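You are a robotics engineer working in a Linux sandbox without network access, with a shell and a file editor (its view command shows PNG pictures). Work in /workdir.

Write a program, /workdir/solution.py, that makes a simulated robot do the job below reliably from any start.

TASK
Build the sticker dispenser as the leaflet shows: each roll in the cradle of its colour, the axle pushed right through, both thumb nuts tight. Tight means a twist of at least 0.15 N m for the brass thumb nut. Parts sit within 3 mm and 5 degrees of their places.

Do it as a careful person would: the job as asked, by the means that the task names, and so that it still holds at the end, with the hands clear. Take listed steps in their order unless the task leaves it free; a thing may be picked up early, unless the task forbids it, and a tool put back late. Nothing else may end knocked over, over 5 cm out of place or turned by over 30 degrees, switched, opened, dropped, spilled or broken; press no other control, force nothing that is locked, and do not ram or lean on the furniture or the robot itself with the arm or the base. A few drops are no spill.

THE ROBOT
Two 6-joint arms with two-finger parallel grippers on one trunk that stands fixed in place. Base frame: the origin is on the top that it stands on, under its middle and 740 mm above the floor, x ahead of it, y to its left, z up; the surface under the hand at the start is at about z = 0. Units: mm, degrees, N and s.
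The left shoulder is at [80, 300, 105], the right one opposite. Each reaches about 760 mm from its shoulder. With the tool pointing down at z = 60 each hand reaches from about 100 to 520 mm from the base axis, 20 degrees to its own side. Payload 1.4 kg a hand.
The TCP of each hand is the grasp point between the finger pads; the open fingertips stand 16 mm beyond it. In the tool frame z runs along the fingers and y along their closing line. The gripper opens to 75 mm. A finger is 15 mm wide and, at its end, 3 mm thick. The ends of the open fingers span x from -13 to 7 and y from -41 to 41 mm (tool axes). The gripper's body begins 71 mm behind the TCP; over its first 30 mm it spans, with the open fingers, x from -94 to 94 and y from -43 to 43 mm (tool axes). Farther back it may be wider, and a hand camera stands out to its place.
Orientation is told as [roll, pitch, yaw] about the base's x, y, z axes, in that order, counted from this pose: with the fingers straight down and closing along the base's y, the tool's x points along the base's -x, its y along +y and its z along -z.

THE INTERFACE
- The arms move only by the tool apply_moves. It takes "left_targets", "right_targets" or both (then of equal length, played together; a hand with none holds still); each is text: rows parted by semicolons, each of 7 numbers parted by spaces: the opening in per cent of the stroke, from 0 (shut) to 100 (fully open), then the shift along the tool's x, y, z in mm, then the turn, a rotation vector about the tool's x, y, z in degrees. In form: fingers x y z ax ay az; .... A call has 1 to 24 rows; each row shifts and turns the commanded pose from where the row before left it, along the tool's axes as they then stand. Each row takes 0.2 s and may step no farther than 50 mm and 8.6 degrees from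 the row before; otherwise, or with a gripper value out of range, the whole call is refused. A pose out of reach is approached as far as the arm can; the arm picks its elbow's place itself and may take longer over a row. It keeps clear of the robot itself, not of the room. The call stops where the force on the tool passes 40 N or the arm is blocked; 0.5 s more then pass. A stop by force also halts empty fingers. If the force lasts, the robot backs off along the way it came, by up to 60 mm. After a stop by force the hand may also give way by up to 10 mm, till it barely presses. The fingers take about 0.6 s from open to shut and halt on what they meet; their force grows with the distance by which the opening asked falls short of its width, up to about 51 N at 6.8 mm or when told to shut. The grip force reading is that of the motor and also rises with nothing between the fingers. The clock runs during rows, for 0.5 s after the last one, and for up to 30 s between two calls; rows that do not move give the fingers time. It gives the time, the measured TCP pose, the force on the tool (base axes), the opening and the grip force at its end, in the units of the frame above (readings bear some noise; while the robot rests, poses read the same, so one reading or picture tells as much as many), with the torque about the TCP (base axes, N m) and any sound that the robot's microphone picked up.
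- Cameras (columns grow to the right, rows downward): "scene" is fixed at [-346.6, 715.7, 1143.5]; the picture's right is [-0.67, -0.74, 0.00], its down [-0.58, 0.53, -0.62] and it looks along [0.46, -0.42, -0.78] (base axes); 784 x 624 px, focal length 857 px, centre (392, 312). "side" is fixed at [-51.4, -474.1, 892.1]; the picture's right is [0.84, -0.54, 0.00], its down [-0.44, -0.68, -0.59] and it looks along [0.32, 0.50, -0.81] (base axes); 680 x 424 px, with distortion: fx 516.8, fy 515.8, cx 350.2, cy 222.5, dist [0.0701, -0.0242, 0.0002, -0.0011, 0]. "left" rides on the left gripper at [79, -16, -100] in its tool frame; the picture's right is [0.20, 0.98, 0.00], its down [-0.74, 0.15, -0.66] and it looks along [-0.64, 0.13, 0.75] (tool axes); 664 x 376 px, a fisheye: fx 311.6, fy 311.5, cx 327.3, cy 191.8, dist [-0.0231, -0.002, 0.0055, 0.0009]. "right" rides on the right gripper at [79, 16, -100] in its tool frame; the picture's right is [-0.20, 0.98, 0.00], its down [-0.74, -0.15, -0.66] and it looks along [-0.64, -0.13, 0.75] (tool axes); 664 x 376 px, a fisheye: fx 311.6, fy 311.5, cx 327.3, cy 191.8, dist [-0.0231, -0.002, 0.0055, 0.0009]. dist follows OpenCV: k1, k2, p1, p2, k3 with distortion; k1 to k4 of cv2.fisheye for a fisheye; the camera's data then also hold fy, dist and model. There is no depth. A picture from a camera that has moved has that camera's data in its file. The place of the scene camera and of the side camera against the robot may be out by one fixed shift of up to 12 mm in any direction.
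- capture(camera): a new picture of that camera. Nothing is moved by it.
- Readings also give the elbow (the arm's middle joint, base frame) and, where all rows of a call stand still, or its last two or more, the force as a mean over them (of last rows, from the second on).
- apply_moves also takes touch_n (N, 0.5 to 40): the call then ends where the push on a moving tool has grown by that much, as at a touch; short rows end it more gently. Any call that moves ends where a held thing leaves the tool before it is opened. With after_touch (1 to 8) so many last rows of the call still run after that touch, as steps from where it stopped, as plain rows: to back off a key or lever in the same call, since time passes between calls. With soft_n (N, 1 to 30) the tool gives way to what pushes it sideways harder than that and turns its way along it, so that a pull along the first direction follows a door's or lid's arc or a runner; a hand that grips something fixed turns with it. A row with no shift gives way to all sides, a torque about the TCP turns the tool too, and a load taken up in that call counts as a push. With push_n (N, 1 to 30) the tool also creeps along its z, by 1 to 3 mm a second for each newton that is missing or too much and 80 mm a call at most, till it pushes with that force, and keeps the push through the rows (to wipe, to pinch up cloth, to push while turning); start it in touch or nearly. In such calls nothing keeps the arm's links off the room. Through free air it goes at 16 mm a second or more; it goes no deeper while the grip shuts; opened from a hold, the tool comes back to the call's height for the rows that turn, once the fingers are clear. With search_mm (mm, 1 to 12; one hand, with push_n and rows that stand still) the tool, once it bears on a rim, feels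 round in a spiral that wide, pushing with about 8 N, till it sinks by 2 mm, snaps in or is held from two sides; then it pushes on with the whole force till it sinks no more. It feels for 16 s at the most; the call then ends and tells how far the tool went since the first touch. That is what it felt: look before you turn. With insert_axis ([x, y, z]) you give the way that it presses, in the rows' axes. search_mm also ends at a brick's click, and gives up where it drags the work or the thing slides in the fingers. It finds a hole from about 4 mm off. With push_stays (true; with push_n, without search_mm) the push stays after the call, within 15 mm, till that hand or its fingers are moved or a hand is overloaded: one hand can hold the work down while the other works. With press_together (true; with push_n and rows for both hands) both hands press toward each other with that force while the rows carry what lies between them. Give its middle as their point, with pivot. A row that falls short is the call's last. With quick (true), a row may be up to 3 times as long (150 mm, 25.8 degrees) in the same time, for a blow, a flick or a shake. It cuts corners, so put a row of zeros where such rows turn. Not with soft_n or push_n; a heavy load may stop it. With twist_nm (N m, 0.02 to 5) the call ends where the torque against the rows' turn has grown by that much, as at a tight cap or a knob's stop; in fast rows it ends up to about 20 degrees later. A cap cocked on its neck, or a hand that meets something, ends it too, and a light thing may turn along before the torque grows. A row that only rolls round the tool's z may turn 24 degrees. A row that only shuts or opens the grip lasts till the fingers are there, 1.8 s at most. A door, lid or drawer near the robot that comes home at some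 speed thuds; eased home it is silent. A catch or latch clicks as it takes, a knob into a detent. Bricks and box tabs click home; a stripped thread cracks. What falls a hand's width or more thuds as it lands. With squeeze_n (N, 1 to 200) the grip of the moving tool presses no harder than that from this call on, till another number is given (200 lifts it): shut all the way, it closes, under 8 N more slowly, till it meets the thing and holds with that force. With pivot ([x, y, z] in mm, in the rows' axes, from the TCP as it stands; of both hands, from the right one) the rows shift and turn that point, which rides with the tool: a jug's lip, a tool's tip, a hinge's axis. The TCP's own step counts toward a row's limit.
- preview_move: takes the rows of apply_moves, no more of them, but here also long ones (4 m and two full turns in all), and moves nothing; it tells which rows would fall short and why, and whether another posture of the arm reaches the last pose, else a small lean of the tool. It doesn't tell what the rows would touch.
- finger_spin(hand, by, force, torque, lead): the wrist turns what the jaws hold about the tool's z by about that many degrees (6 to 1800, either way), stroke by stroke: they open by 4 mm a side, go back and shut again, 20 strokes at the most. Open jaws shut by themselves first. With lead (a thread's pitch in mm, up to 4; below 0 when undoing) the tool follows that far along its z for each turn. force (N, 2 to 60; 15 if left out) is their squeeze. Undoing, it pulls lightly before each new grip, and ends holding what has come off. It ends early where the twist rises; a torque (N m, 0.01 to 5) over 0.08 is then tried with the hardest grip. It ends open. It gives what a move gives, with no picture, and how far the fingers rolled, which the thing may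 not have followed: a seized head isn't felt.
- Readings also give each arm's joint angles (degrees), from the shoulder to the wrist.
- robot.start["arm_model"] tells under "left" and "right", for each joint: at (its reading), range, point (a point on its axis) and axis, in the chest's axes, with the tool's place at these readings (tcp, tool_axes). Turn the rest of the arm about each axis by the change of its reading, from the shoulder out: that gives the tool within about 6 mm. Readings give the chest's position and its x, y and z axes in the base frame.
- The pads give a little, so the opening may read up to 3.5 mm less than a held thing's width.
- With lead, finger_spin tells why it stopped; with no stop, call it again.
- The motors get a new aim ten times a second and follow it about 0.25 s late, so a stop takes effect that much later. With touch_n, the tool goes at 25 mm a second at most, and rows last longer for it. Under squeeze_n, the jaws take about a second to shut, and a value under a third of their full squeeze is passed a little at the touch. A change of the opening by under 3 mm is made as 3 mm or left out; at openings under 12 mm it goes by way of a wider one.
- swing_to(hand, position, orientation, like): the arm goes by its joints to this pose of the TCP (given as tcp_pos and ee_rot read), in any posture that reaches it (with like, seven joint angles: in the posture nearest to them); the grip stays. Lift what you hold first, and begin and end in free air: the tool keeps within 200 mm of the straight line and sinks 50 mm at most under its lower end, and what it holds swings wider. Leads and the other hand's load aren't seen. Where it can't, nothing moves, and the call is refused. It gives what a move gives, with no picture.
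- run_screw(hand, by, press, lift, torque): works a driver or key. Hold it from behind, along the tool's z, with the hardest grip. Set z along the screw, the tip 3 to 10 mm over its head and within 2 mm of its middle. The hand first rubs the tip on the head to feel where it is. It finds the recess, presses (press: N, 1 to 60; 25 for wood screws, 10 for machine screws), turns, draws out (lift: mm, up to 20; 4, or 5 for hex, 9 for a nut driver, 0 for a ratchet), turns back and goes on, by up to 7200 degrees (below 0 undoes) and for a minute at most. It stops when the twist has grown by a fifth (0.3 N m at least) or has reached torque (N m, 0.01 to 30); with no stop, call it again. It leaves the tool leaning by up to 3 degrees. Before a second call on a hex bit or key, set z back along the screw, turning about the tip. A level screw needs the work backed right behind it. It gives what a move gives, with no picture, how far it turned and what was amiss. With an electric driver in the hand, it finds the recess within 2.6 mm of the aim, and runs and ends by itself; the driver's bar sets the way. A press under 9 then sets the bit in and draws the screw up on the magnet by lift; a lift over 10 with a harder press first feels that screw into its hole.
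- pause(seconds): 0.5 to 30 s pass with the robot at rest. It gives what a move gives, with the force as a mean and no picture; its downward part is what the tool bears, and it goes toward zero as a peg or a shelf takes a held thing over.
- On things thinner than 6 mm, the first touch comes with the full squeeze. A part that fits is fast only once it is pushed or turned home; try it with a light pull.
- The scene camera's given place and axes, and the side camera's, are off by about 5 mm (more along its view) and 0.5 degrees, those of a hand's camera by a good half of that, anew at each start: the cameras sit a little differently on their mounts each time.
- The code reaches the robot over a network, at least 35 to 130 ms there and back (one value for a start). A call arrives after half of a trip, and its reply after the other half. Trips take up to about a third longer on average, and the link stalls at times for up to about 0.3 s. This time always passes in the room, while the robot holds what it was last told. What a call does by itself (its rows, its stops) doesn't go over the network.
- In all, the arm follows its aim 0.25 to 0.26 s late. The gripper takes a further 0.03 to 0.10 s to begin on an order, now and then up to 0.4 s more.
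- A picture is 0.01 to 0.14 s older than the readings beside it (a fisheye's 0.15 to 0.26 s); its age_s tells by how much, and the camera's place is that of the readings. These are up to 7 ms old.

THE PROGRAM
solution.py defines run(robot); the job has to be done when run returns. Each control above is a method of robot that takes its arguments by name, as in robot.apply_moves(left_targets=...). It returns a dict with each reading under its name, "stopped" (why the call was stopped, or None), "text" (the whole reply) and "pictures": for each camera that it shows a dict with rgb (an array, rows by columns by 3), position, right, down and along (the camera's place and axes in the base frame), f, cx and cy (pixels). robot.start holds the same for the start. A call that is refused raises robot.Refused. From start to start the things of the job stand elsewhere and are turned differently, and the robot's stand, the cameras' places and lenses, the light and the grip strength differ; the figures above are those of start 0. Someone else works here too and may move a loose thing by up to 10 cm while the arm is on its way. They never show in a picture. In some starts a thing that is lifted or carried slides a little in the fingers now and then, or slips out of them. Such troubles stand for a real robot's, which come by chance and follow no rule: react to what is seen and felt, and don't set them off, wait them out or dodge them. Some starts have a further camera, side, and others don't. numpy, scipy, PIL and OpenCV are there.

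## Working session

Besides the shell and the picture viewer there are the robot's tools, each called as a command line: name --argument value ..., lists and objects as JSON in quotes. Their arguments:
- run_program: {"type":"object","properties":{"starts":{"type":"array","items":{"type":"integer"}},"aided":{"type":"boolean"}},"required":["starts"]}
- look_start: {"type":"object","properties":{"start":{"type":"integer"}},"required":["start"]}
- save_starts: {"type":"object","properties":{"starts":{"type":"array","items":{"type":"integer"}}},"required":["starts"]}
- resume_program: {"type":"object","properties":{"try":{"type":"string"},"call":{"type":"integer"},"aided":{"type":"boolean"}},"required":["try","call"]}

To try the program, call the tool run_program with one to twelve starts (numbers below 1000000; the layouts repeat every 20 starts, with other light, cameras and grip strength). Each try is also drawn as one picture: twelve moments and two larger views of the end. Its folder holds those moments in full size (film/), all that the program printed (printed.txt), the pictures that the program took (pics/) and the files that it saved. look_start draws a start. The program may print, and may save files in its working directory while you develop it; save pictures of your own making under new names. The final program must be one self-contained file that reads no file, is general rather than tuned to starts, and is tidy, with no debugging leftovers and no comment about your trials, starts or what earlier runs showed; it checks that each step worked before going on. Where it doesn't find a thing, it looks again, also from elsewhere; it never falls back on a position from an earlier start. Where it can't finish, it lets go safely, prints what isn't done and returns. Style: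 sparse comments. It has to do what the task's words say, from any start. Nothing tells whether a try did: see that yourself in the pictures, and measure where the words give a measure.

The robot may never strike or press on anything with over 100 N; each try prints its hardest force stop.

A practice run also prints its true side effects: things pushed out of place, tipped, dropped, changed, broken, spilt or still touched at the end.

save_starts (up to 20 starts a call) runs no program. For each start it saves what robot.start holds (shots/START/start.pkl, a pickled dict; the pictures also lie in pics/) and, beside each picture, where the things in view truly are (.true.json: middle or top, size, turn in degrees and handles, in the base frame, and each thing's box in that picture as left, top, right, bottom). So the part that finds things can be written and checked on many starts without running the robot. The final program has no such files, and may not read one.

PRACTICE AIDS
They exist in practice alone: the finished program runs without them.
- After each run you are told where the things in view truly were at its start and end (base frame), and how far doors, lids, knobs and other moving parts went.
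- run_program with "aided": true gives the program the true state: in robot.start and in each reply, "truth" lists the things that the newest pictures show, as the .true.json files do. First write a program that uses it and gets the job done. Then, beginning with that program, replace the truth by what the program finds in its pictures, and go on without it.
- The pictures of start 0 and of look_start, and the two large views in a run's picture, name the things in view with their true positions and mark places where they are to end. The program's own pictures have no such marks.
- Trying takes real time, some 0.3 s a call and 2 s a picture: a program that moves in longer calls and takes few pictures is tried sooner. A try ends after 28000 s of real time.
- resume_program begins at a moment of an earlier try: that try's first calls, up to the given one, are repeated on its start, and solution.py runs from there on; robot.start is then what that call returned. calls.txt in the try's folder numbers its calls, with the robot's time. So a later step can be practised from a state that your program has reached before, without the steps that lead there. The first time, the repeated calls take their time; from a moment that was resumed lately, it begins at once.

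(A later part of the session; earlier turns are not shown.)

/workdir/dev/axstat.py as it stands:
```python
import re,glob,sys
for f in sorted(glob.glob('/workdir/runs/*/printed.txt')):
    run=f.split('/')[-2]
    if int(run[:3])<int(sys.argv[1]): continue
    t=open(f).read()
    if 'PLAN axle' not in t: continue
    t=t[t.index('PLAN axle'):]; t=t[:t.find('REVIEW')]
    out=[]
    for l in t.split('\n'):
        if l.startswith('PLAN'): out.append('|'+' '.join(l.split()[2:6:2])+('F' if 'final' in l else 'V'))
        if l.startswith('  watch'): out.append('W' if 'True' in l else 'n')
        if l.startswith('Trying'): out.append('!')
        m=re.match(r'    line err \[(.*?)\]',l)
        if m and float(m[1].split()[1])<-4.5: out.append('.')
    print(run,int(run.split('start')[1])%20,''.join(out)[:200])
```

run_program --starts '[104,105,108,112,113,81,82,87,89,90,91,94]'

```text
start 104: the program ran to its end; ended at 1470 s after 852 calls; force stops 0; side effects: none; picture: runs/030_start104/film.png
truly, at the start (base frame, mm): divider plate middle [390.0, 540.0, 36.0], turned 0.0 degrees; divider plate middle [390.0, 501.0, 36.0], turned 0.0 degrees; divider plate middle [390.0, 462.0, 36.0], turned 0.0 degrees; divider plate middle [390.0, 423.0, 36.0], turned 0.0 degrees; divider plate middle [390.0, 384.0, 36.0], turned 0.0 degrees; divider plate middle [390.0, 345.0, 36.0], turned 0.0 degrees; divider plate middle [390.0, 306.0, 36.0], turned 0.0 degrees; purple sticker roll middle [474.0, -168.0, 40.0], turned -89.0 degrees; yellow sticker roll middle [315.0, -85.0, 40.0], turned -90.0 degrees; green sticker roll middle [435.0, -288.0, 40.0], turned 98.0 degrees; blue sticker roll middle [412.0, -48.0, 40.0], turned 115.0 degrees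; red sticker roll middle [356.0, -264.0, 40.0], turned -167.0 degrees; orange sticker roll middle [315.0, -170.0, 40.0], turned -90.0 degrees; steel axle middle [460.0, 130.0, 28.0], turned -90.0 degrees; peel bar middle [250.0, 425.0, 27.0], turned -90.0 degrees; brass thumb nut middle [176.0, -127.0, 6.0], turned 29.0 degrees
truly, at the end (base frame, mm): divider plate middle [330.0, 229.0, 46.0], turned 0.0 degrees; divider plate middle [330.0, 196.0, 46.0], turned 0.0 degrees; divider plate middle [330.0, 163.0, 46.0], turned 0.0 degrees; divider plate middle [330.0, 130.0, 46.0], turned 0.0 degrees; divider plate middle [330.0, 97.0, 46.0], turned 0.0 degrees; divider plate middle [330.0, 64.0, 46.0], turned 0.0 degrees; divider plate middle [330.0, 31.0, 46.0], turned 0.0 degrees; purple sticker roll middle [329.0, 212.0, 58.0], turned -90.0 degrees; yellow sticker roll middle [330.0, 180.0, 58.0], turned -90.0 degrees; green sticker roll middle [331.0, 148.0, 58.0], turned -90.0 degrees; blue sticker roll middle [329.0, 114.0, 58.0], turned 90.0 degrees; red sticker roll middle [329.0, 81.0, 58.0], turned -90.0 degrees; orange sticker roll middle [329.0, 48.0, 58.0], turned -90.0 degrees; steel axle middle [330.0, 129.0, 57.0], turned -90.0 degrees; peel bar middle [267.0, 131.0, 40.0], turned 90.0 degrees; brass thumb nut middle [268.0, 17.0, 49.0], turned 88.0 degrees

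start 105: the program ran to its end; ended at 1798 s after 1021 calls; force stops 0; side effects: none; picture: runs/030_start105/film.png
truly, at the start (base frame, mm): divider plate middle [390.0, 540.0, 36.0], turned 0.0 degrees; divider plate middle [390.0, 501.0, 36.0], turned 0.0 degrees; divider plate middle [390.0, 462.0, 36.0], turned 0.0 degrees; divider plate middle [390.0, 423.0, 36.0], turned 0.0 degrees; divider plate middle [390.0, 384.0, 36.0], turned 0.0 degrees; divider plate middle [390.0, 345.0, 36.0], turned 0.0 degrees; divider plate middle [390.0, 306.0, 36.0], turned 0.0 degrees; purple sticker roll middle [431.0, -205.0, 40.0], turned 71.0 degrees; yellow sticker roll middle [315.0, -85.0, 40.0], turned -90.0 degrees; green sticker roll middle [391.0, -293.0, 40.0], turned 123.0 degrees; blue sticker roll middle [437.0, -56.0, 40.0], turned -24.0 degrees; red sticker roll middle [270.0, -284.0, 40.0], turned -17.0 degrees; orange sticker roll middle [325.0, -225.0, 40.0], turned -1.0 degrees; steel axle middle [460.0, 130.0, 28.0], turned -90.0 degrees; peel bar middle [250.0, 425.0, 27.0], turned -90.0 degrees; brass thumb nut middle [230.0, -130.0, 18.0], turned -90.0 degrees
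truly, at the end (base frame, mm): divider plate middle [330.0, 230.0, 46.0], turned 0.0 degrees; divider plate middle [330.0, 196.0, 46.0], turned 0.0 degrees; divider plate middle [330.0, 163.0, 46.0], turned 0.0 degrees; divider plate middle [329.0, 131.0, 46.0], turned 0.0 degrees; divider plate middle [329.0, 98.0, 46.0], turned 0.0 degrees; divider plate middle [329.0, 64.0, 46.0], turned 0.0 degrees; divider plate middle [329.0, 32.0, 46.0], turned 0.0 degrees; purple sticker roll middle [331.0, 214.0, 58.0], turned 90.0 degrees; yellow sticker roll middle [329.0, 180.0, 58.0], turned -90.0 degrees; green sticker roll middle [330.0, 148.0, 58.0], turned -90.0 degrees; blue sticker roll middle [329.0, 115.0, 58.0], turned -90.0 degrees; red sticker roll middle [329.0, 81.0, 58.0], turned 89.0 degrees; orange sticker roll middle [329.0, 49.0, 58.0], turned 90.0 degrees; steel axle middle [330.0, 131.0, 57.0], turned -91.0 degrees; peel bar middle [267.0, 131.0, 40.0], turned 90.0 degrees; brass thumb nut middle [268.0, 244.0, 49.0], turned 146.0 degrees

start 108: the program ran to its end; ended at 1006 s after 607 calls; force stops 0; side effects: none; picture: runs/030_start108/film.png
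truly, at the start (base frame, mm): divider plate middle [390.0, 590.0, 36.0], turned 0.0 degrees; divider plate middle [390.0, 551.0, 36.0], turned 0.0 degrees; divider plate middle [390.0, 512.0, 36.0], turned 0.0 degrees; divider plate middle [390.0, 473.0, 36.0], turned 0.0 degrees; divider plate middle [390.0, 434.0, 36.0], turned 0.0 degrees; divider plate middle [390.0, 395.0, 36.0], turned 0.0 degrees; divider plate middle [390.0, 356.0, 36.0], turned 0.0 degrees; purple sticker roll middle [464.0, -102.0, 40.0], turned 63.0 degrees; yellow sticker roll middle [353.0, -20.0, 40.0], turned -173.0 degrees; green sticker roll middle [447.0, -167.0, 40.0], turned 57.0 degrees; blue sticker roll middle [481.0, 2.0, 40.0], turned -101.0 degrees; red sticker roll middle [315.0, -205.0, 40.0], turned -90.0 degrees; orange sticker roll middle [315.0, -120.0, 40.0], turned -90.0 degrees; steel axle middle [460.0, 180.0, 28.0], turned -90.0 degrees; peel bar middle [250.0, 475.0, 27.0], turned -90.0 degrees; brass thumb nut middle [230.0, -80.0, 18.0], turned -90.0 degrees
truly, at the end (base frame, mm): divider plate middle [329.0, 279.0, 46.0], turned 0.0 degrees; divider plate middle [329.0, 246.0, 46.0], turned 0.0 degrees; divider plate middle [329.0, 213.0, 46.0], turned 0.0 degrees; divider plate middle [329.0, 180.0, 46.0], turned 0.0 degrees; divider plate middle [329.0, 147.0, 46.0], turned 0.0 degrees; divider plate middle [329.0, 114.0, 46.0], turned 0.0 degrees; divider plate middle [329.0, 81.0, 46.0], turned 0.0 degrees; purple sticker roll middle [329.0, 263.0, 58.0], turned -90.0 degrees; yellow sticker roll middle [329.0, 230.0, 58.0], turned 90.0 degrees; green sticker roll middle [331.0, 198.0, 58.0], turned -90.0 degrees; blue sticker roll middle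 [331.0, 164.0, 58.0], turned -90.0 degrees; red sticker roll middle [330.0, 131.0, 58.0], turned -90.0 degrees; orange sticker roll middle [329.0, 99.0, 58.0], turned -90.0 degrees; steel axle middle [329.0, 179.0, 57.0], turned -90.0 degrees; peel bar middle [267.0, 181.0, 41.0], turned 90.0 degrees; brass thumb nut middle [230.0, -80.0, 18.0], turned -90.0 degrees

start 112: the program ran to its end; ended at 1414 s after 803 calls; force stops 0; side effects: none; picture: runs/030_start112/film.png
truly, at the start (base frame, mm): divider plate middle [390.0, 590.0, 36.0], turned 0.0 degrees; divider plate middle [390.0, 551.0, 36.0], turned 0.0 degrees; divider plate middle [390.0, 512.0, 36.0], turned 0.0 degrees; divider plate middle [390.0, 473.0, 36.0], turned 0.0 degrees; divider plate middle [390.0, 434.0, 36.0], turned 0.0 degrees; divider plate middle [390.0, 395.0, 36.0], turned 0.0 degrees; divider plate middle [390.0, 356.0, 36.0], turned 0.0 degrees; purple sticker roll middle [425.0, -120.0, 40.0], turned -90.0 degrees; yellow sticker roll middle [315.0, -35.0, 40.0], turned -90.0 degrees; green sticker roll middle [425.0, -205.0, 40.0], turned -90.0 degrees; blue sticker roll middle [453.0, 28.0, 40.0], turned 88.0 degrees; red sticker roll middle [350.0, -235.0, 40.0], turned 30.0 degrees; orange sticker roll middle [272.0, -124.0, 40.0], turned 167.0 degrees; steel axle middle [460.0, 180.0, 28.0], turned -90.0 degrees; peel bar middle [250.0, 475.0, 27.0], turned -90.0 degrees; brass thumb nut middle [230.0, -80.0, 18.0], turned -90.0 degrees
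truly, at the end (base frame, mm): divider plate middle [330.0, 279.0, 46.0], turned 0.0 degrees; divider plate middle [330.0, 246.0, 46.0], turned 0.0 degrees; divider plate middle [330.0, 213.0, 46.0], turned 0.0 degrees; divider plate middle [329.0, 180.0, 46.0], turned 0.0 degrees; divider plate middle [329.0, 147.0, 46.0], turned 0.0 degrees; divider plate middle [330.0, 114.0, 46.0], turned 0.0 degrees; divider plate middle [329.0, 81.0, 46.0], turned 0.0 degrees; purple sticker roll middle [330.0, 265.0, 58.0], turned -90.0 degrees; yellow sticker roll middle [329.0, 232.0, 58.0], turned -90.0 degrees; green sticker roll middle [329.0, 198.0, 58.0], turned -90.0 degrees; blue sticker roll middle [329.0, 164.0, 58.0], turned 90.0 degrees; red sticker roll middle [329.0, 133.0, 58.0], turned 90.0 degrees; orange sticker roll middle [329.0, 97.0, 58.0], turned 90.0 degrees; steel axle middle [330.0, 180.0, 57.0], turned -90.0 degrees; peel bar middle [267.0, 181.0, 40.0], turned 90.0 degrees; brass thumb nut middle [268.0, 295.0, 49.0], turned -158.0 degrees

start 113: the program ran to its end; ended at 1514 s after 871 calls; force stops 0; side effects: none; picture: runs/030_start113/film.png
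truly, at the start (base frame, mm): divider plate middle [340.0, 540.0, 36.0], turned 0.0 degrees; divider plate middle [340.0, 501.0, 36.0], turned 0.0 degrees; divider plate middle [340.0, 462.0, 36.0], turned 0.0 degrees; divider plate middle [340.0, 423.0, 36.0], turned 0.0 degrees; divider plate middle [340.0, 384.0, 36.0], turned 0.0 degrees; divider plate middle [340.0, 345.0, 36.0], turned 0.0 degrees; divider plate middle [340.0, 306.0, 36.0], turned 0.0 degrees; purple sticker roll middle [382.0, -210.0, 40.0], turned 81.0 degrees; yellow sticker roll middle [265.0, -85.0, 40.0], turned -90.0 degrees; green sticker roll middle [342.0, -294.0, 40.0], turned -149.0 degrees; blue sticker roll middle [381.0, -39.0, 40.0], turned -93.0 degrees; red sticker roll middle [246.0, -295.0, 40.0], turned -41.0 degrees; orange sticker roll middle [262.0, -149.0, 40.0], turned -109.0 degrees; steel axle middle [410.0, 130.0, 28.0], turned -90.0 degrees; peel bar middle [200.0, 425.0, 27.0], turned -90.0 degrees; brass thumb nut middle [180.0, -130.0, 18.0], turned -90.0 degrees
truly, at the end (base frame, mm): divider plate middle [280.0, 229.0, 46.0], turned 0.0 degrees; divider plate middle [279.0, 196.0, 46.0], turned 0.0 degrees; divider plate middle [279.0, 163.0, 46.0], turned 0.0 degrees; divider plate middle [279.0, 130.0, 46.0], turned 0.0 degrees; divider plate middle [279.0, 97.0, 46.0], turned 0.0 degrees; divider plate middle [279.0, 64.0, 46.0], turned 0.0 degrees; divider plate middle [279.0, 31.0, 46.0], turned 0.0 degrees; purple sticker roll middle [279.0, 214.0, 58.0], turned 90.0 degrees; yellow sticker roll middle [279.0, 181.0, 58.0], turned -90.0 degrees; green sticker roll middle [280.0, 147.0, 58.0], turned -90.0 degrees; blue sticker roll middle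 [280.0, 114.0, 58.0], turned -90.0 degrees; red sticker roll middle [280.0, 82.0, 58.0], turned 90.0 degrees; orange sticker roll middle [279.0, 49.0, 58.0], turned -90.0 degrees; steel axle middle [279.0, 129.0, 57.0], turned -90.0 degrees; peel bar middle [217.0, 129.0, 40.0], turned 90.0 degrees; brass thumb nut middle [218.0, 16.0, 49.0], turned -72.0 degrees

start 81: the program ran to its end; ended at 1397 s after 790 calls; force stops 0; side effects: none; picture: runs/030_start81/film.png
truly, at the start (base frame, mm): divider plate middle [390.0, 490.0, 36.0], turned 0.0 degrees; divider plate middle [390.0, 451.0, 36.0], turned 0.0 degrees; divider plate middle [390.0, 412.0, 36.0], turned 0.0 degrees; divider plate middle [390.0, 373.0, 36.0], turned 0.0 degrees; divider plate middle [390.0, 334.0, 36.0], turned 0.0 degrees; divider plate middle [390.0, 295.0, 36.0], turned 0.0 degrees; divider plate middle [390.0, 256.0, 36.0], turned 0.0 degrees; purple sticker roll middle [482.0, -213.0, 40.0], turned -4.0 degrees; yellow sticker roll middle [315.0, -135.0, 40.0], turned -90.0 degrees; green sticker roll middle [474.0, -317.0, 40.0], turned -177.0 degrees; blue sticker roll middle [366.0, -76.0, 40.0], turned 85.0 degrees; red sticker roll middle [315.0, -305.0, 40.0], turned -90.0 degrees; orange sticker roll middle [322.0, -250.0, 40.0], turned -122.0 degrees; steel axle middle [460.0, 80.0, 28.0], turned -90.0 degrees; peel bar middle [250.0, 375.0, 27.0], turned -90.0 degrees; brass thumb nut middle [230.0, -180.0, 18.0], turned -90.0 degrees
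truly, at the end (base frame, mm): divider plate middle [330.0, 179.0, 46.0], turned 0.0 degrees; divider plate middle [330.0, 146.0, 46.0], turned 0.0 degrees; divider plate middle [330.0, 113.0, 46.0], turned 0.0 degrees; divider plate middle [330.0, 80.0, 46.0], turned 0.0 degrees; divider plate middle [330.0, 47.0, 46.0], turned 0.0 degrees; divider plate middle [330.0, 14.0, 46.0], turned 0.0 degrees; divider plate middle [329.0, -19.0, 46.0], turned 0.0 degrees; purple sticker roll middle [330.0, 164.0, 58.0], turned 90.0 degrees; yellow sticker roll middle [330.0, 130.0, 58.0], turned -90.0 degrees; green sticker roll middle [329.0, 98.0, 58.0], turned -90.0 degrees; blue sticker roll middle [329.0, 65.0, 58.0], turned 90.0 degrees; red sticker roll middle [329.0, 31.0, 58.0], turned -90.0 degrees; orange sticker roll middle [329.0, -1.0, 58.0], turned -90.0 degrees; steel axle middle [330.0, 79.0, 57.0], turned -90.0 degrees; peel bar middle [268.0, 81.0, 40.0], turned 90.0 degrees; brass thumb nut middle [268.0, -33.0, 49.0], turned -82.0 degrees

start 82: the program ran to its end; ended at 1449 s after 793 calls; force stops 0; side effects: none; picture: runs/030_start82/film.png
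truly, at the start (base frame, mm): divider plate middle [390.0, 440.0, 36.0], turned 0.0 degrees; divider plate middle [390.0, 401.0, 36.0], turned 0.0 degrees; divider plate middle [390.0, 362.0, 36.0], turned 0.0 degrees; divider plate middle [390.0, 323.0, 36.0], turned 0.0 degrees; divider plate middle [390.0, 284.0, 36.0], turned 0.0 degrees; divider plate middle [390.0, 245.0, 36.0], turned 0.0 degrees; divider plate middle [390.0, 206.0, 36.0], turned 0.0 degrees; purple sticker roll middle [412.0, -309.0, 40.0], turned 112.0 degrees; yellow sticker roll middle [332.0, -156.0, 40.0], turned -176.0 degrees; green sticker roll middle [425.0, -355.0, 40.0], turned -90.0 degrees; blue sticker roll middle [380.0, -171.0, 40.0], turned 178.0 degrees; red sticker roll middle [352.0, -401.0, 40.0], turned 64.0 degrees; orange sticker roll middle [347.0, -295.0, 40.0], turned -25.0 degrees; steel axle middle [460.0, 30.0, 28.0], turned -90.0 degrees; peel bar middle [250.0, 325.0, 27.0], turned -90.0 degrees; brass thumb nut middle [230.0, -230.0, 18.0], turned -90.0 degrees
truly, at the end (base frame, mm): divider plate middle [330.0, 129.0, 46.0], turned 0.0 degrees; divider plate middle [330.0, 96.0, 46.0], turned 0.0 degrees; divider plate middle [330.0, 63.0, 46.0], turned 0.0 degrees; divider plate middle [330.0, 30.0, 46.0], turned 0.0 degrees; divider plate middle [330.0, -3.0, 46.0], turned 0.0 degrees; divider plate middle [329.0, -36.0, 46.0], turned 0.0 degrees; divider plate middle [329.0, -69.0, 46.0], turned 0.0 degrees; purple sticker roll middle [330.0, 114.0, 58.0], turned -90.0 degrees; yellow sticker roll middle [329.0, 82.0, 58.0], turned -90.0 degrees; green sticker roll middle [329.0, 48.0, 58.0], turned 90.0 degrees; blue sticker roll middle [329.0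, 15.0, 58.0], turned -90.0 degrees; red sticker roll middle [329.0, -18.0, 58.0], turned 90.0 degrees; orange sticker roll middle [329.0, -53.0, 58.0], turned 90.0 degrees; steel axle middle [330.0, 30.0, 57.0], turned -90.0 degrees; peel bar middle [267.0, 31.0, 40.0], turned 90.0 degrees; brass thumb nut middle [267.0, -83.0, 49.0], turned -47.0 degrees

start 87: the program ran to its end; ended at 1458 s after 824 calls; force stops 0; side effects: none; picture: runs/030_start87/film.png
truly, at the start (base frame, mm): divider plate middle [390.0, 440.0, 36.0], turned 0.0 degrees; divider plate middle [390.0, 401.0, 36.0], turned 0.0 degrees; divider plate middle [390.0, 362.0, 36.0], turned 0.0 degrees; divider plate middle [390.0, 323.0, 36.0], turned 0.0 degrees; divider plate middle [390.0, 284.0, 36.0], turned 0.0 degrees; divider plate middle [390.0, 245.0, 36.0], turned 0.0 degrees; divider plate middle [390.0, 206.0, 36.0], turned 0.0 degrees; purple sticker roll middle [461.0, -246.0, 40.0], turned 71.0 degrees; yellow sticker roll middle [313.0, -163.0, 40.0], turned -2.0 degrees; green sticker roll middle [403.0, -382.0, 40.0], turned 101.0 degrees; blue sticker roll middle [475.0, -155.0, 40.0], turned 79.0 degrees; red sticker roll middle [312.0, -380.0, 40.0], turned 47.0 degrees; orange sticker roll middle [271.0, -300.0, 40.0], turned -29.0 degrees; steel axle middle [460.0, 30.0, 28.0], turned -90.0 degrees; peel bar middle [250.0, 325.0, 27.0], turned -90.0 degrees; brass thumb nut middle [230.0, -230.0, 18.0], turned -90.0 degrees
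truly, at the end (base frame, mm): divider plate middle [329.0, 129.0, 46.0], turned 0.0 degrees; divider plate middle [329.0, 96.0, 46.0], turned 0.0 degrees; divider plate middle [329.0, 63.0, 46.0], turned 0.0 degrees; divider plate middle [329.0, 30.0, 46.0], turned 0.0 degrees; divider plate middle [329.0, -3.0, 46.0], turned 0.0 degrees; divider plate middle [328.0, -36.0, 46.0], turned 0.0 degrees; divider plate middle [328.0, -69.0, 46.0], turned -1.0 degrees; purple sticker roll middle [329.0, 114.0, 58.0], turned 90.0 degrees; yellow sticker roll middle [330.0, 81.0, 58.0], turned 90.0 degrees; green sticker roll middle [329.0, 48.0, 58.0], turned -91.0 degrees; blue sticker roll middle [329.0, 14.0, 58.0], turned 89.0 degrees; red sticker roll middle [328.0, -18.0, 58.0], turned 90.0 degrees; orange sticker roll middle [329.0, -52.0, 58.0], turned 91.0 degrees; steel axle middle [328.0, 29.0, 57.0], turned -91.0 degrees; peel bar middle [267.0, 31.0, 40.0], turned 90.0 degrees; brass thumb nut middle [268.0, 145.0, 49.0], turned -56.0 degrees

start 89: the program ran to its end; ended at 1663 s after 929 calls; force stops 0; side effects: none; picture: runs/030_start89/film.png
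truly, at the start (base frame, mm): divider plate middle [390.0, 440.0, 36.0], turned 0.0 degrees; divider plate middle [390.0, 401.0, 36.0], turned 0.0 degrees; divider plate middle [390.0, 362.0, 36.0], turned 0.0 degrees; divider plate middle [390.0, 323.0, 36.0], turned 0.0 degrees; divider plate middle [390.0, 284.0, 36.0], turned 0.0 degrees; divider plate middle [390.0, 245.0, 36.0], turned 0.0 degrees; divider plate middle [390.0, 206.0, 36.0], turned 0.0 degrees; purple sticker roll middle [552.0, -290.0, 28.0], turned 73.0 degrees; yellow sticker roll middle [314.0, -145.0, 40.0], turned 119.0 degrees; green sticker roll middle [398.0, -386.0, 40.0], turned -101.0 degrees; blue sticker roll middle [480.0, -182.0, 40.0], turned 23.0 degrees; red sticker roll middle [352.0, -328.0, 40.0], turned -79.0 degrees; orange sticker roll middle [315.0, -270.0, 40.0], turned -90.0 degrees; steel axle middle [460.0, 30.0, 28.0], turned -90.0 degrees; peel bar middle [250.0, 325.0, 27.0], turned -90.0 degrees; brass thumb nut middle [230.0, -230.0, 18.0], turned -90.0 degrees
truly, at the end (base frame, mm): divider plate middle [330.0, 129.0, 46.0], turned 0.0 degrees; divider plate middle [330.0, 96.0, 46.0], turned 0.0 degrees; divider plate middle [330.0, 64.0, 46.0], turned 0.0 degrees; divider plate middle [329.0, 31.0, 46.0], turned 0.0 degrees; divider plate middle [329.0, -3.0, 46.0], turned 0.0 degrees; divider plate middle [329.0, -36.0, 46.0], turned 0.0 degrees; divider plate middle [330.0, -69.0, 46.0], turned 0.0 degrees; purple sticker roll middle [329.0, 115.0, 58.0], turned 90.0 degrees; yellow sticker roll middle [330.0, 81.0, 58.0], turned 89.0 degrees; green sticker roll middle [330.0, 49.0, 58.0], turned 90.0 degrees; blue sticker roll middle [330.0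, 15.0, 58.0], turned 90.0 degrees; red sticker roll middle [329.0, -18.0, 58.0], turned 90.0 degrees; orange sticker roll middle [329.0, -53.0, 58.0], turned -90.0 degrees; steel axle middle [330.0, 31.0, 57.0], turned -90.0 degrees; peel bar middle [267.0, 31.0, 40.0], turned 90.0 degrees; brass thumb nut middle [268.0, 145.0, 49.0], turned -59.0 degrees

start 90: the program ran to its end; ended at 1598 s after 914 calls; force stops 0; side effects: none; picture: runs/030_start90/film.png
truly, at the start (base frame, mm): divider plate middle [390.0, 440.0, 36.0], turned 0.0 degrees; divider plate middle [390.0, 401.0, 36.0], turned 0.0 degrees; divider plate middle [390.0, 362.0, 36.0], turned 0.0 degrees; divider plate middle [390.0, 323.0, 36.0], turned 0.0 degrees; divider plate middle [390.0, 284.0, 36.0], turned 0.0 degrees; divider plate middle [390.0, 245.0, 36.0], turned 0.0 degrees; divider plate middle [390.0, 206.0, 36.0], turned 0.0 degrees; purple sticker roll middle [398.0, -313.0, 40.0], turned -72.0 degrees; yellow sticker roll middle [301.0, -148.0, 40.0], turned -79.0 degrees; green sticker roll middle [479.0, -334.0, 40.0], turned 60.0 degrees; blue sticker roll middle [442.0, -160.0, 40.0], turned 93.0 degrees; red sticker roll middle [332.0, -389.0, 40.0], turned 14.0 degrees; orange sticker roll middle [315.0, -270.0, 40.0], turned -90.0 degrees; steel axle middle [460.0, 30.0, 28.0], turned -90.0 degrees; peel bar middle [250.0, 325.0, 27.0], turned -90.0 degrees; brass thumb nut middle [230.0, -230.0, 18.0], turned -90.0 degrees
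truly, at the end (base frame, mm): divider plate middle [330.0, 129.0, 46.0], turned 0.0 degrees; divider plate middle [330.0, 95.0, 46.0], turned 0.0 degrees; divider plate middle [330.0, 62.0, 46.0], turned 0.0 degrees; divider plate middle [329.0, 29.0, 46.0], turned 0.0 degrees; divider plate middle [329.0, -4.0, 46.0], turned 0.0 degrees; divider plate middle [329.0, -37.0, 46.0], turned 0.0 degrees; divider plate middle [329.0, -70.0, 46.0], turned 0.0 degrees; purple sticker roll middle [330.0, 114.0, 58.0], turned 90.0 degrees; yellow sticker roll middle [329.0, 81.0, 58.0], turned -90.0 degrees; green sticker roll middle [329.0, 46.0, 58.0], turned 89.0 degrees; blue sticker roll middle [330.0, 14.0, 58.0], turned 90.0 degrees; red sticker roll middle [330.0, -19.0, 58.0], turned 90.0 degrees; orange sticker roll middle [328.0, -51.0, 58.0], turned -90.0 degrees; steel axle middle [329.0, 29.0, 57.0], turned -90.0 degrees; peel bar middle [267.0, 30.0, 40.0], turned 90.0 degrees; brass thumb nut middle [267.0, -84.0, 49.0], turned -59.0 degrees

start 91: the program ran to its end; ended at 1480 s after 824 calls; force stops 0; side effects: none; picture: runs/030_start91/film.png
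truly, at the start (base frame, mm): divider plate middle [390.0, 440.0, 36.0], turned 0.0 degrees; divider plate middle [390.0, 401.0, 36.0], turned 0.0 degrees; divider plate middle [390.0, 362.0, 36.0], turned 0.0 degrees; divider plate middle [390.0, 323.0, 36.0], turned 0.0 degrees; divider plate middle [390.0, 284.0, 36.0], turned 0.0 degrees; divider plate middle [390.0, 245.0, 36.0], turned 0.0 degrees; divider plate middle [390.0, 206.0, 36.0], turned 0.0 degrees; purple sticker roll middle [425.0, -270.0, 40.0], turned -90.0 degrees; yellow sticker roll middle [315.0, -185.0, 40.0], turned -90.0 degrees; green sticker roll middle [483.0, -330.0, 40.0], turned -39.0 degrees; blue sticker roll middle [407.0, -142.0, 40.0], turned -9.0 degrees; red sticker roll middle [343.0, -380.0, 40.0], turned -52.0 degrees; orange sticker roll middle [361.0, -298.0, 40.0], turned 163.0 degrees; steel axle middle [460.0, 30.0, 28.0], turned -90.0 degrees; peel bar middle [250.0, 325.0, 27.0], turned -90.0 degrees; brass thumb nut middle [230.0, -230.0, 18.0], turned -90.0 degrees
truly, at the end (base frame, mm): divider plate middle [330.0, 129.0, 46.0], turned 0.0 degrees; divider plate middle [330.0, 96.0, 46.0], turned 0.0 degrees; divider plate middle [329.0, 63.0, 46.0], turned 0.0 degrees; divider plate middle [329.0, 30.0, 46.0], turned 0.0 degrees; divider plate middle [329.0, -3.0, 46.0], turned 0.0 degrees; divider plate middle [329.0, -36.0, 46.0], turned 0.0 degrees; divider plate middle [329.0, -69.0, 46.0], turned 0.0 degrees; purple sticker roll middle [331.0, 114.0, 58.0], turned 90.0 degrees; yellow sticker roll middle [330.0, 81.0, 58.0], turned -90.0 degrees; green sticker roll middle [329.0, 49.0, 58.0], turned 90.0 degrees; blue sticker roll middle [330.0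, 15.0, 58.0], turned 90.0 degrees; red sticker roll middle [329.0, -18.0, 58.0], turned 90.0 degrees; orange sticker roll middle [330.0, -53.0, 58.0], turned -89.0 degrees; steel axle middle [329.0, 30.0, 57.0], turned -91.0 degrees; peel bar middle [268.0, 31.0, 40.0], turned 90.0 degrees; brass thumb nut middle [268.0, 145.0, 49.0], turned -57.0 degrees

start 94: the program ran to its end; ended at 2092 s after 1063 calls; force stops 0; side effects: none; picture: runs/030_start94/film.png
truly, at the start (base frame, mm): divider plate middle [390.0, 440.0, 36.0], turned 0.0 degrees; divider plate middle [390.0, 401.0, 36.0], turned 0.0 degrees; divider plate middle [390.0, 362.0, 36.0], turned 0.0 degrees; divider plate middle [390.0, 323.0, 36.0], turned 0.0 degrees; divider plate middle [390.0, 284.0, 36.0], turned 0.0 degrees; divider plate middle [390.0, 245.0, 36.0], turned 0.0 degrees; divider plate middle [390.0, 206.0, 36.0], turned 0.0 degrees; purple sticker roll middle [425.0, -270.0, 40.0], turned -90.0 degrees; yellow sticker roll middle [326.0, -145.0, 40.0], turned -142.0 degrees; green sticker roll middle [434.0, -411.0, 40.0], turned 6.0 degrees; blue sticker roll middle [429.0, -161.0, 40.0], turned 97.0 degrees; red sticker roll middle [326.0, -394.0, 40.0], turned 37.0 degrees; orange sticker roll middle [315.0, -270.0, 40.0], turned -90.0 degrees; steel axle middle [460.0, 30.0, 28.0], turned -90.0 degrees; peel bar middle [250.0, 325.0, 27.0], turned -90.0 degrees; brass thumb nut middle [230.0, -230.0, 18.0], turned -90.0 degrees
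truly, at the end (base frame, mm): divider plate middle [330.0, 129.0, 46.0], turned 0.0 degrees; divider plate middle [330.0, 96.0, 46.0], turned 0.0 degrees; divider plate middle [330.0, 63.0, 46.0], turned 0.0 degrees; divider plate middle [329.0, 30.0, 46.0], turned 0.0 degrees; divider plate middle [329.0, -3.0, 46.0], turned 0.0 degrees; divider plate middle [329.0, -36.0, 46.0], turned 0.0 degrees; divider plate middle [329.0, -69.0, 46.0], turned 0.0 degrees; purple sticker roll middle [330.0, 115.0, 58.0], turned -90.0 degrees; yellow sticker roll middle [330.0, 81.0, 58.0], turned -90.0 degrees; green sticker roll middle [329.0, 48.0, 58.0], turned -90.0 degrees; blue sticker roll middle [329.0, 15.0, 58.0], turned 90.0 degrees; red sticker roll middle [330.0, -18.0, 58.0], turned 90.0 degrees; orange sticker roll middle [329.0, -53.0, 58.0], turned -90.0 degrees; steel axle middle [329.0, 30.0, 57.0], turned -90.0 degrees; peel bar middle [267.0, 31.0, 40.0], turned 90.0 degrees; brass thumb nut middle [267.0, -83.0, 49.0], turned -67.0 degrees
```

```bash
cd /workdir && for s in 104 105 108 112 113 81 82 87 89 90 91 94; do echo "== $s $(grep -E 'STRAIN' runs/030_start$s/printed.txt | awk '{printf "%s ", $8}')"; grep -E "Trying again|Stopped|built|Not done|BASE SLID|Traceback" runs/030_start$s/printed.txt | cut -c1-150; done; python dev/axstat.py 30
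```

```text
== 104 0.18 0.24 0.22 0.17 0.35 0.33 
The dispenser is built.
== 105 0.29 0.27 0.27 0.26 0.26 
Trying again: the right arm halted: out of reach.
The dispenser is built.
== 108 
Trying again: the thumb nut 1 slipped out.
Stopped: the thumb nut 1 could not be put in its place.
Not done: thumb nut 1, thumb nut 2.
== 112 0.36 0.40 0.34 0.36 
The dispenser is built.
== 113 0.28 0.32 0.28 0.30 
  BASE SLID (array([ 1.16,  0.98,  0.  ,  0.  ,  0.  , -0.19]),)
The dispenser is built.
== 81 0.29 0.43 0.29 0.18 0.17 
The dispenser is built.
== 82 0.28 0.28 0.20 0.29 0.32 
The dispenser is built.
== 87 0.30 0.27 0.27 0.37 
The dispenser is built.
== 89 0.30 0.34 0.35 0.33 
The dispenser is built.
== 90 0.31 0.32 0.33 0.33 
The dispenser is built.
== 91 0.28 0.29 0.28 0.35 
The dispenser is built.
== 94 0.33 0.40 0.35 0.42 
The dispenser is built.
030_start104 4 |right 5.1FW
030_start105 5 |right 5.0FW....W
030_start108 8 |right 5.1FW..
030_start112 12 |right 5.2FW
030_start113 13 |right 5.0FW
030_start81 1 |right 5.1FW
030_start82 2 |right 1.6FW.
030_start87 7 |right 1.6FW
030_start89 9 |right 2.6FW
030_start90 10 |right 3.7FW
030_start91 11 |right 3.9FW
030_start94 14 |right 3.0FW
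```

View /workdir/runs/030_start108/film.png

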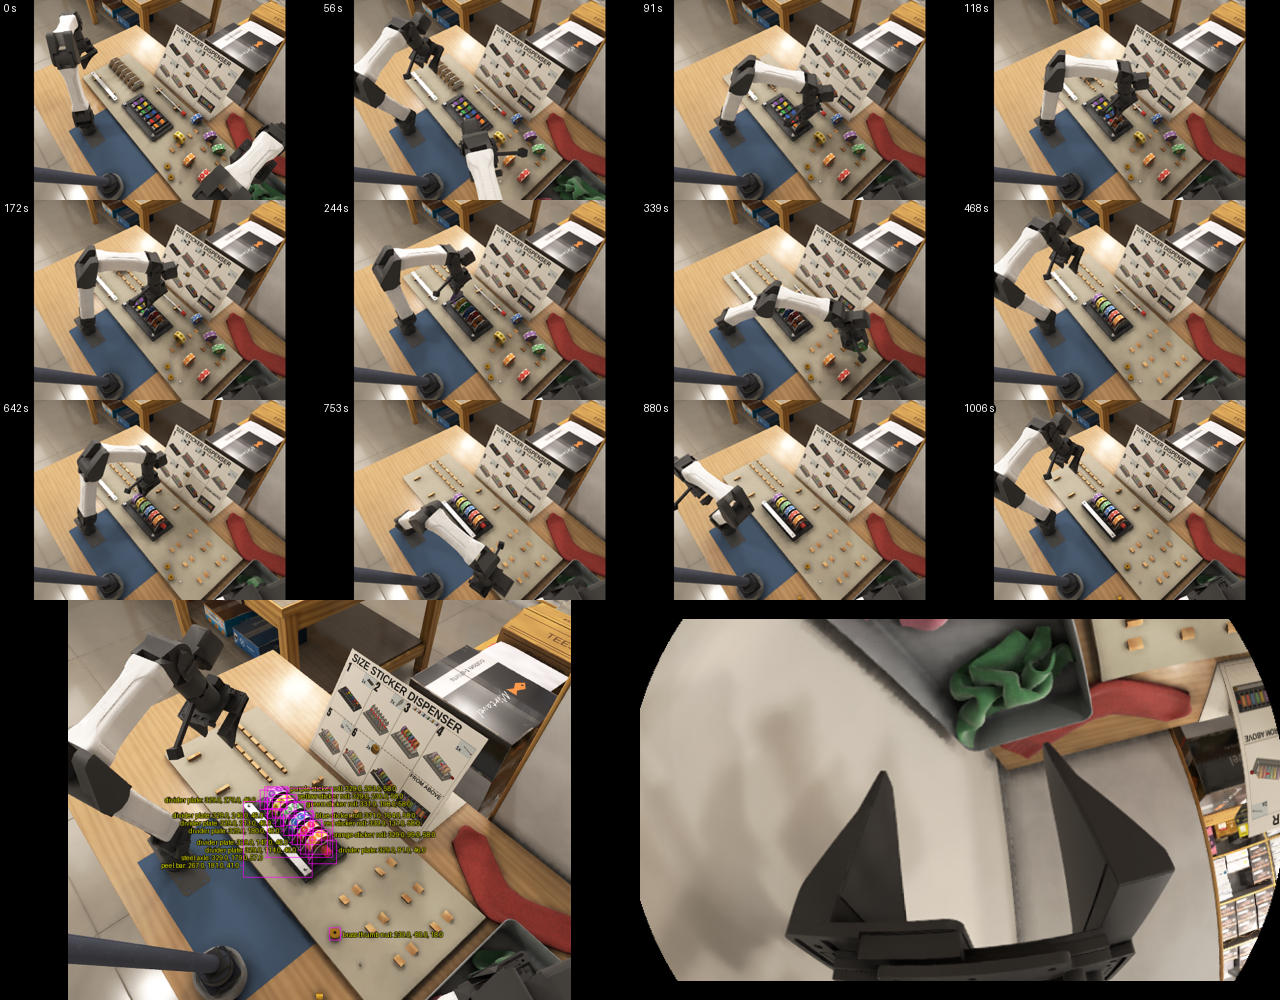

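```bash
cd /workdir && sed -n '/PLAN peel bar/,$p' runs/030_start108/printed.txt | grep -v "travel\|preview" | cut -c1-170 | head -120
```

```text
PLAN peel bar left cost 1.0 final w 20 z [ 0.  0. -1.] [ 0.  0. -1.] 0.1s
[693] pic 122 left kit 0.82/199 [-0.43 -0.24  0.3  -0.19  0.08  0.03] 
  refit peel bar ok 0.96 n188 [-80.3 295.4  26.4] off 296.3 mm 0.2 deg
    line err [-0.2 -0.5 -0.7 -0.3 -0.   0.2] F [-1.3, 0.2, 2.8]
    line err [-1.3 -1.3 -0.5 -0.3 -0.1  0.2] F [0.3, 0.3, 2.5]
    opening 0 -> 19.4 54.6
    line err [ 0.1 -0.3  0.4 -0.1  0.1  0. ] F [-0.7, 0.2, -3.9]
[708] pic 123 left kit 0.82/166 [-0.04  0.35  0.69 -0.01 -0.07  0.12] 
  held peel bar 0.84/92 v1 sure at [-1.6 -1.9 28.9 -0.5  0.3 -0.2] hold [-1.3  0.   2.6] chg [-0.  -0.2 -0. ]
[714] pic 124 right kit 0.73/180 [0.56 1.35 0.32 0.04 0.29 0.07] 
  watch True
[714] pic 125 left kit 0.80/233 [-0.17  0.12  0.04  0.03  0.06 -0.  ] 
[714] pic 126 right kit 0.63/231 [ 0.03  0.19  0.07  0.05  0.07 -0.02] 
  held peel bar 0.87/312 v2 sure at [-1.7 -1.  28.5 -0.8  0.1 -0.2] hold [-0.5  0.   2.8] chg [ 0.7  0.2 -0.3]
    line err [-1.1 -0.6 -1.   0.1  0.1 -0.4] F [0.5, 1.0, 1.0]
    shake [-1.1 -0.6 -1.   0.1  0.1 -0.4] -> [-0.9 -0.1 -1.  -0.   0.1 -0.2]
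    shake [-0.9 -0.1 -1.  -0.   0.1 -0.2] -> [-0.5 -0.8 -0.5 -0.1  0.2  0.1]
    shake [-0.5 -0.8 -0.5 -0.1  0.2  0.1] -> [-1.6  1.6 -1.1  0.3  0.2 -0. ]
[725] pic 127 left kit 0.80/214 [-0.02 -0.59  0.07 -0.07 -0.02 -0.09] 
[725] pic 128 right kit 0.85/187 [-0.39  0.04 -0.38 -0.01  0.12  0.03] 
  held peel bar 0.88/314 v2 sure at [-1.7  1.4 17.5  0.3  0.1 -0. ] hold [-0.1 -0.1  2.3] chg [ 0.4 -0.6  0. ]
    shake [-1.7  1.4 -0.5  0.3  0.1 -0. ] -> [ 0.1 -0.4 -0.2 -0.1 -0.   0.1]
[728] pic 129 left kit 0.81/218 [-0.21 -0.21  0.13  0.01  0.01 -0.04] 
[728] pic 130 right kit 0.87/199 [-0.35  0.08 -0.39 -0.04  0.11  0.05] 
  held peel bar 0.92/322 v2 sure at [-0.2 -0.3 17.9 -0.2 -0.1  0. ] hold [ 0.2 -0.1  2.3] chg [ 0.3 -0.  -0.1]
    line err [-0.7  0.7  3.3 -0.2 -0.3  0. ] F [-1.3, 0.1, 3.5]
[731] pic 131 left kit 0.82/170 [-0.21 -0.05  0.37  0.04  0.03 -0.03] 
[731] pic 132 right kit 0.87/145 [-0.37  0.05 -0.35  0.    0.1   0.02] 
  held peel bar 0.78/253 v2 sure at [-0.9  0.8  0.5 -0.2 -0.5 -0. ] hold [ 0.3 -0.2  1.9] chg [ 0.1 -0.3 -0.1]
    opening 28 -> 27.4 0.0
    line err [ 0.3  0.1 -0.4 -0.  -0.   0. ] F [0.9, -0.7, -2.8]
[735] pic 133 left kit 0.78/256 [-0.02 -0.12  0.11 -0.01 -0.03 -0.01] 
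  refit peel bar ok 0.90 n169 [-63.    1.2  41.1] off 1.6 mm 0.3 deg
PLAN thumb nut 1 left cost 0.4 final w 22 z [ 0.01  0.01 -1.  ] [ 0.  0. -1.] 0.1s
[745] pic 134 left kit 0.85/102 [0.57 0.42 0.35 0.   0.01 0.11] 
  refit thumb nut 1 ok 0.70 n66 [-118.4 -303.3   18. ] off 422.3 mm 1.1 deg
    line err [ 1.5  0.9 -0.8 -0.1 -0.3 -0.2] F [1.7, -6.4, 1.9]
    line err [ 0.1  1.3 -0.3  0.  -0.1 -0.2] F [0.4, 0.1, 1.6]
    opening 0 -> 19.8 21.2
    line err [-0.6  0.1 -0.9  0.4  0.2  0. ] F [-0.1, 1.1, -2.3]
    REPLY stopped in row 5 (left hand): the held thing left the tool; the commanded pose is now the measured one ['stopped in row 5 (left hand): the held thing left the t
Trying again: the thumb nut 1 slipped out.
    opening 14.0 -> 14.0 0.1
    line err [ 10.5 -44.1 -12.7  -9.   -2.2  -0.2] F [0.1, 0.2, -0.5]
[771] pic 135 right kit 0.65/162 [ 2.15  1.07 -0.68  0.29 -0.39 -0.14] 
[775] pic 136 right kit 0.81/322 [-0.7  -0.28 -0.23 -0.02  0.16 -0.13] 
  study thumb nut 1 False 
[779] pic 137 right kit 0.69/258 [-0.11  0.91  0.1   0.11 -0.09  0.19] 
  detect thumb nut 1 0.44 [137] [-203.4 -337.3    6. ] y [0. 1. 0.] z [-0. -0.  1.] 1s
[783] pic 138 right kit 0.90/347 [-0.49 -0.25  0.16 -0.02  0.03 -0.1 ] 
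[788] pic 139 right kit 0.95/101 [-0.7  -0.12  0.08 -0.05  0.11 -0.12] 
  study thumb nut 1 False 
[792] pic 140 right kit 0.64/412 [-0.47  0.93  0.22  0.07 -0.02  0.3 ] 
  detect thumb nut 1 0.55 [137, 140] [-205.2 -337.4   10.4] y [ 0. -0.  1.] z [ 0.74 -0.67 -0.  ] 1s
[798] pic 141 right kit 0.49/253 [-0.13  0.2  -0.08  0.1  -0.02 -0.  ] 
  detect thumb nut 1 0.67 [137, 140, 141] [-205.  -337.2   10.8] y [ 0.01 -0.01  1.  ] z [ 0.75 -0.66 -0.02] 0s
[803] pic 142 right kit 0.72/555 [-1.12 -0.11 -0.2   0.07  0.29  0.09] 
  detect thumb nut 1 0.74 [140, 141, 142] [-204.9 -337.3   11. ] y [ 0.01 -0.01  1.  ] z [ 0.74 -0.67 -0.01] 0s
[809] pic 143 right kit 0.96/242 [ 0.33  1.68 -0.42  0.06 -0.01  0.25] 
  detect thumb nut 1 0.69 [140, 141, 143] [-205.1 -337.2   10.7] y [ 0.02 -0.01  1.  ] z [ 0.77 -0.64 -0.02] 0s
[821] pic 144 left kit 0.86/278 [ 0.51  0.33  0.43 -0.1  -0.07  0.22] 
  detect thumb nut 1 0.68 [137, 144] [-204.8 -337.    10.7] y [ 0.01 -0.01  1.  ] z [ 0.77 -0.63 -0.01] 0s
[826] pic 145 left kit 0.74/867 [ 0.12  0.13  0.05 -0.01 -0.02 -0.03] 
  detect thumb nut 1 0.67 [144, 145] [-203.5 -333.8   12.5] y [ 0.   -0.01  1.  ] z [ 0.79 -0.62 -0.01] 0s
[842] pic 146 right kit 0.88/334 [ 0.44 -0.19  0.07  0.01  0.02 -0.05] 
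  detect thumb nut 1 0.68 [144, 145, 146] [-204.9 -337.4   10.2] y [ 0.   -0.01  1.  ] z [ 0.75 -0.66 -0.01] 0s
[858] pic 147 left kit 0.72/239 [ 0.34  0.82 -0.12  0.06  0.03  0.01] 
  detect thumb nut 1 0.56 [145, 146, 147] [-200.9 -335.2   11.2] y [-0.02  0.01  1.  ] z [ 0.69 -0.73  0.02] 0s
[863] pic 148 left kit 0.75/444 [ 0.16  0.09  0.13  0.02 -0.07 -0.13] 
  detect thumb nut 1 0.00 [145, 147, 148] 1s
[868] pic 149 left kit 0.87/270 [ 0.31  0.54  0.3  -0.1  -0.03  0.03] 
  detect thumb nut 1 0.00 [147, 148, 149] 0s
[874] pic 150 left kit 0.84/484 [-0.46  0.22 -0.38 -0.11  0.16 -0.02] 
  detect thumb nut 1 0.00 [148, 149, 150] 0s
  LOOSEN ('left', 0.016)
  LOOSEN ('left', 0.064)
  LOOSEN ('left', 0.256)
[878] pic 151 left kit 0.62/265 [-0.93 -4.19  2.72  0.06  0.39  0.47] 
  detect thumb nut 1 0.00 [149, 150, 151] 0s
[885] pic 152 left kit 0.82/444 [ 1.37  1.79 -4.06 -0.27 -0.13 -0.24] 
  detect thumb nut 1 0.31 [148, 149, 152] [ -99.6 -258.    18.9] y [0.   1.   0.04] z [ 0.   -0.04  1.  ] 1s
[889] pic 153 left kit 0.69/560 [ 2.17 -0.49 -0.74 -0.03 -0.21 -0.24] 
  detect thumb nut 1 0.24 [150, 152, 153] [ -96.9 -227.9   21.9] y [-0.01  0.    1.  ] z [ 0.99 -0.14  0.01] 0s
[902] pic 154 right kit 0.81/214 [-0.04  0.67 -0.05  0.21  0.03 -0.12] 
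  detect thumb nut 1 0.65 [145, 146, 154] [-204.7 -337.3   10.4] y [ 0.03 -0.02  1.  ] z [ 0.75 -0.66 -0.04] 0s
[907] pic 155 right kit 0.75/382 [-0.58  1.2  -0.69  0.05  0.21  0.2 ] 
  detect thumb nut 1 0.57 [147, 154, 155] [-204.3 -337.2   11.4] y [ 0.03 -0.03  1.  ] z [ 0.75 -0.66 -0.04] 1s
[918] pic 156 left kit 0.86/365 [-0.52  0.41 -1.62  0.2   0.35  0.04] 
  detect thumb nut 1 0.75 [151, 154, 156] [-204.6 -337.4   10.4] y [ 0.01 -0.01  1.  ] z [ 0.76 -0.65 -0.02] 0s
[924] pic 157 left kit 0.78/191 [-1.45 -0.88  0.29 -0.08 -0.01 -0.29] 
  detect thumb nut 1 0.75 [154, 156, 157] [-204.6 -337.4   10.4] y [ 0.01 -0.01  1.  ] z [ 0.76 -0.65 -0.02] 0s
  LOOSEN ('right', 0.016)
  LOOSEN ('right', 0.064)
[936] pic 158 right kit 0.60/525 [-1.38  0.43  0.05 -0.07 -0.   -0.04] 
  detect thumb nut 1 0.45 [155, 157, 158] [-204.4 -336.2   10.6] y [ 0.01 -0.01  1.  ] z [ 0.64 -0.77 -0.01] 1s
[949] pic 159 left kit 0.82/340 [-0.88 -0.84  0.53 -0.33 -0.2   0.06] 
  detect thumb nut 1 0.00 [157, 158, 159] 0s
[954] pic 160 left kit 0.73/640 [-0.17  0.15 -0.17  0.19 -0.01 -0.18] 
  detect thumb nut 1 0.00 [157, 159, 160] 0s
[961] pic 161 left kit 0.80/393 [ 0.15 -0.73  0.18 -0.05  0.01 -0.26] 
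  detect thumb nut 1 0.00 [157, 159, 161] 0s
[966] pic 162 left kit 0.81/757 [-0.12  0.32 -0.39 -0.03  0.17  0.1 ] 
  detect thumb nut 1 0.47 [157, 161, 162] [-191.7 -313.6   18.2] y [ 0.29 -0.15  0.94] z [-0.85  0.41  0.33] 1s
[977] pic 163 right kit 0.54/112 [ 1.15  0.27  0.42  0.14 -0.22 -0.04] 
[984] pic 164 right kit 0.62/279 [ 0.15 -0.59 -0.98 -0.02  0.03 -0.03] 
  study thumb nut 1 False 
[995] pic 165 left kit 0.69/360 [ 0.4  -0.11 -0.23 -0.11  0.03  0.  ] 
  detect thumb nut 1 0.00 [153, 160, 165] 0s
[1000] pic 166 left kit 0.77/527 [-1.46  1.11  0.83 -0.05 -0.11  0.18] 
  detect thumb nut 1 0.53 [153, 162, 166] [-203.6 -334.5   10.8] y [ 0.01 -0.01  1.  ] z [ 0.82 -0.57 -0.01] 2s
Stopped: the thumb nut 1 could not be put in its place.
Not done: thumb nut 1, thumb nut 2.
END 1006
kit [327.15 182.85   0.  ]
real 1337s cpu 120s pics 166
                                                                                                                                                                          
```

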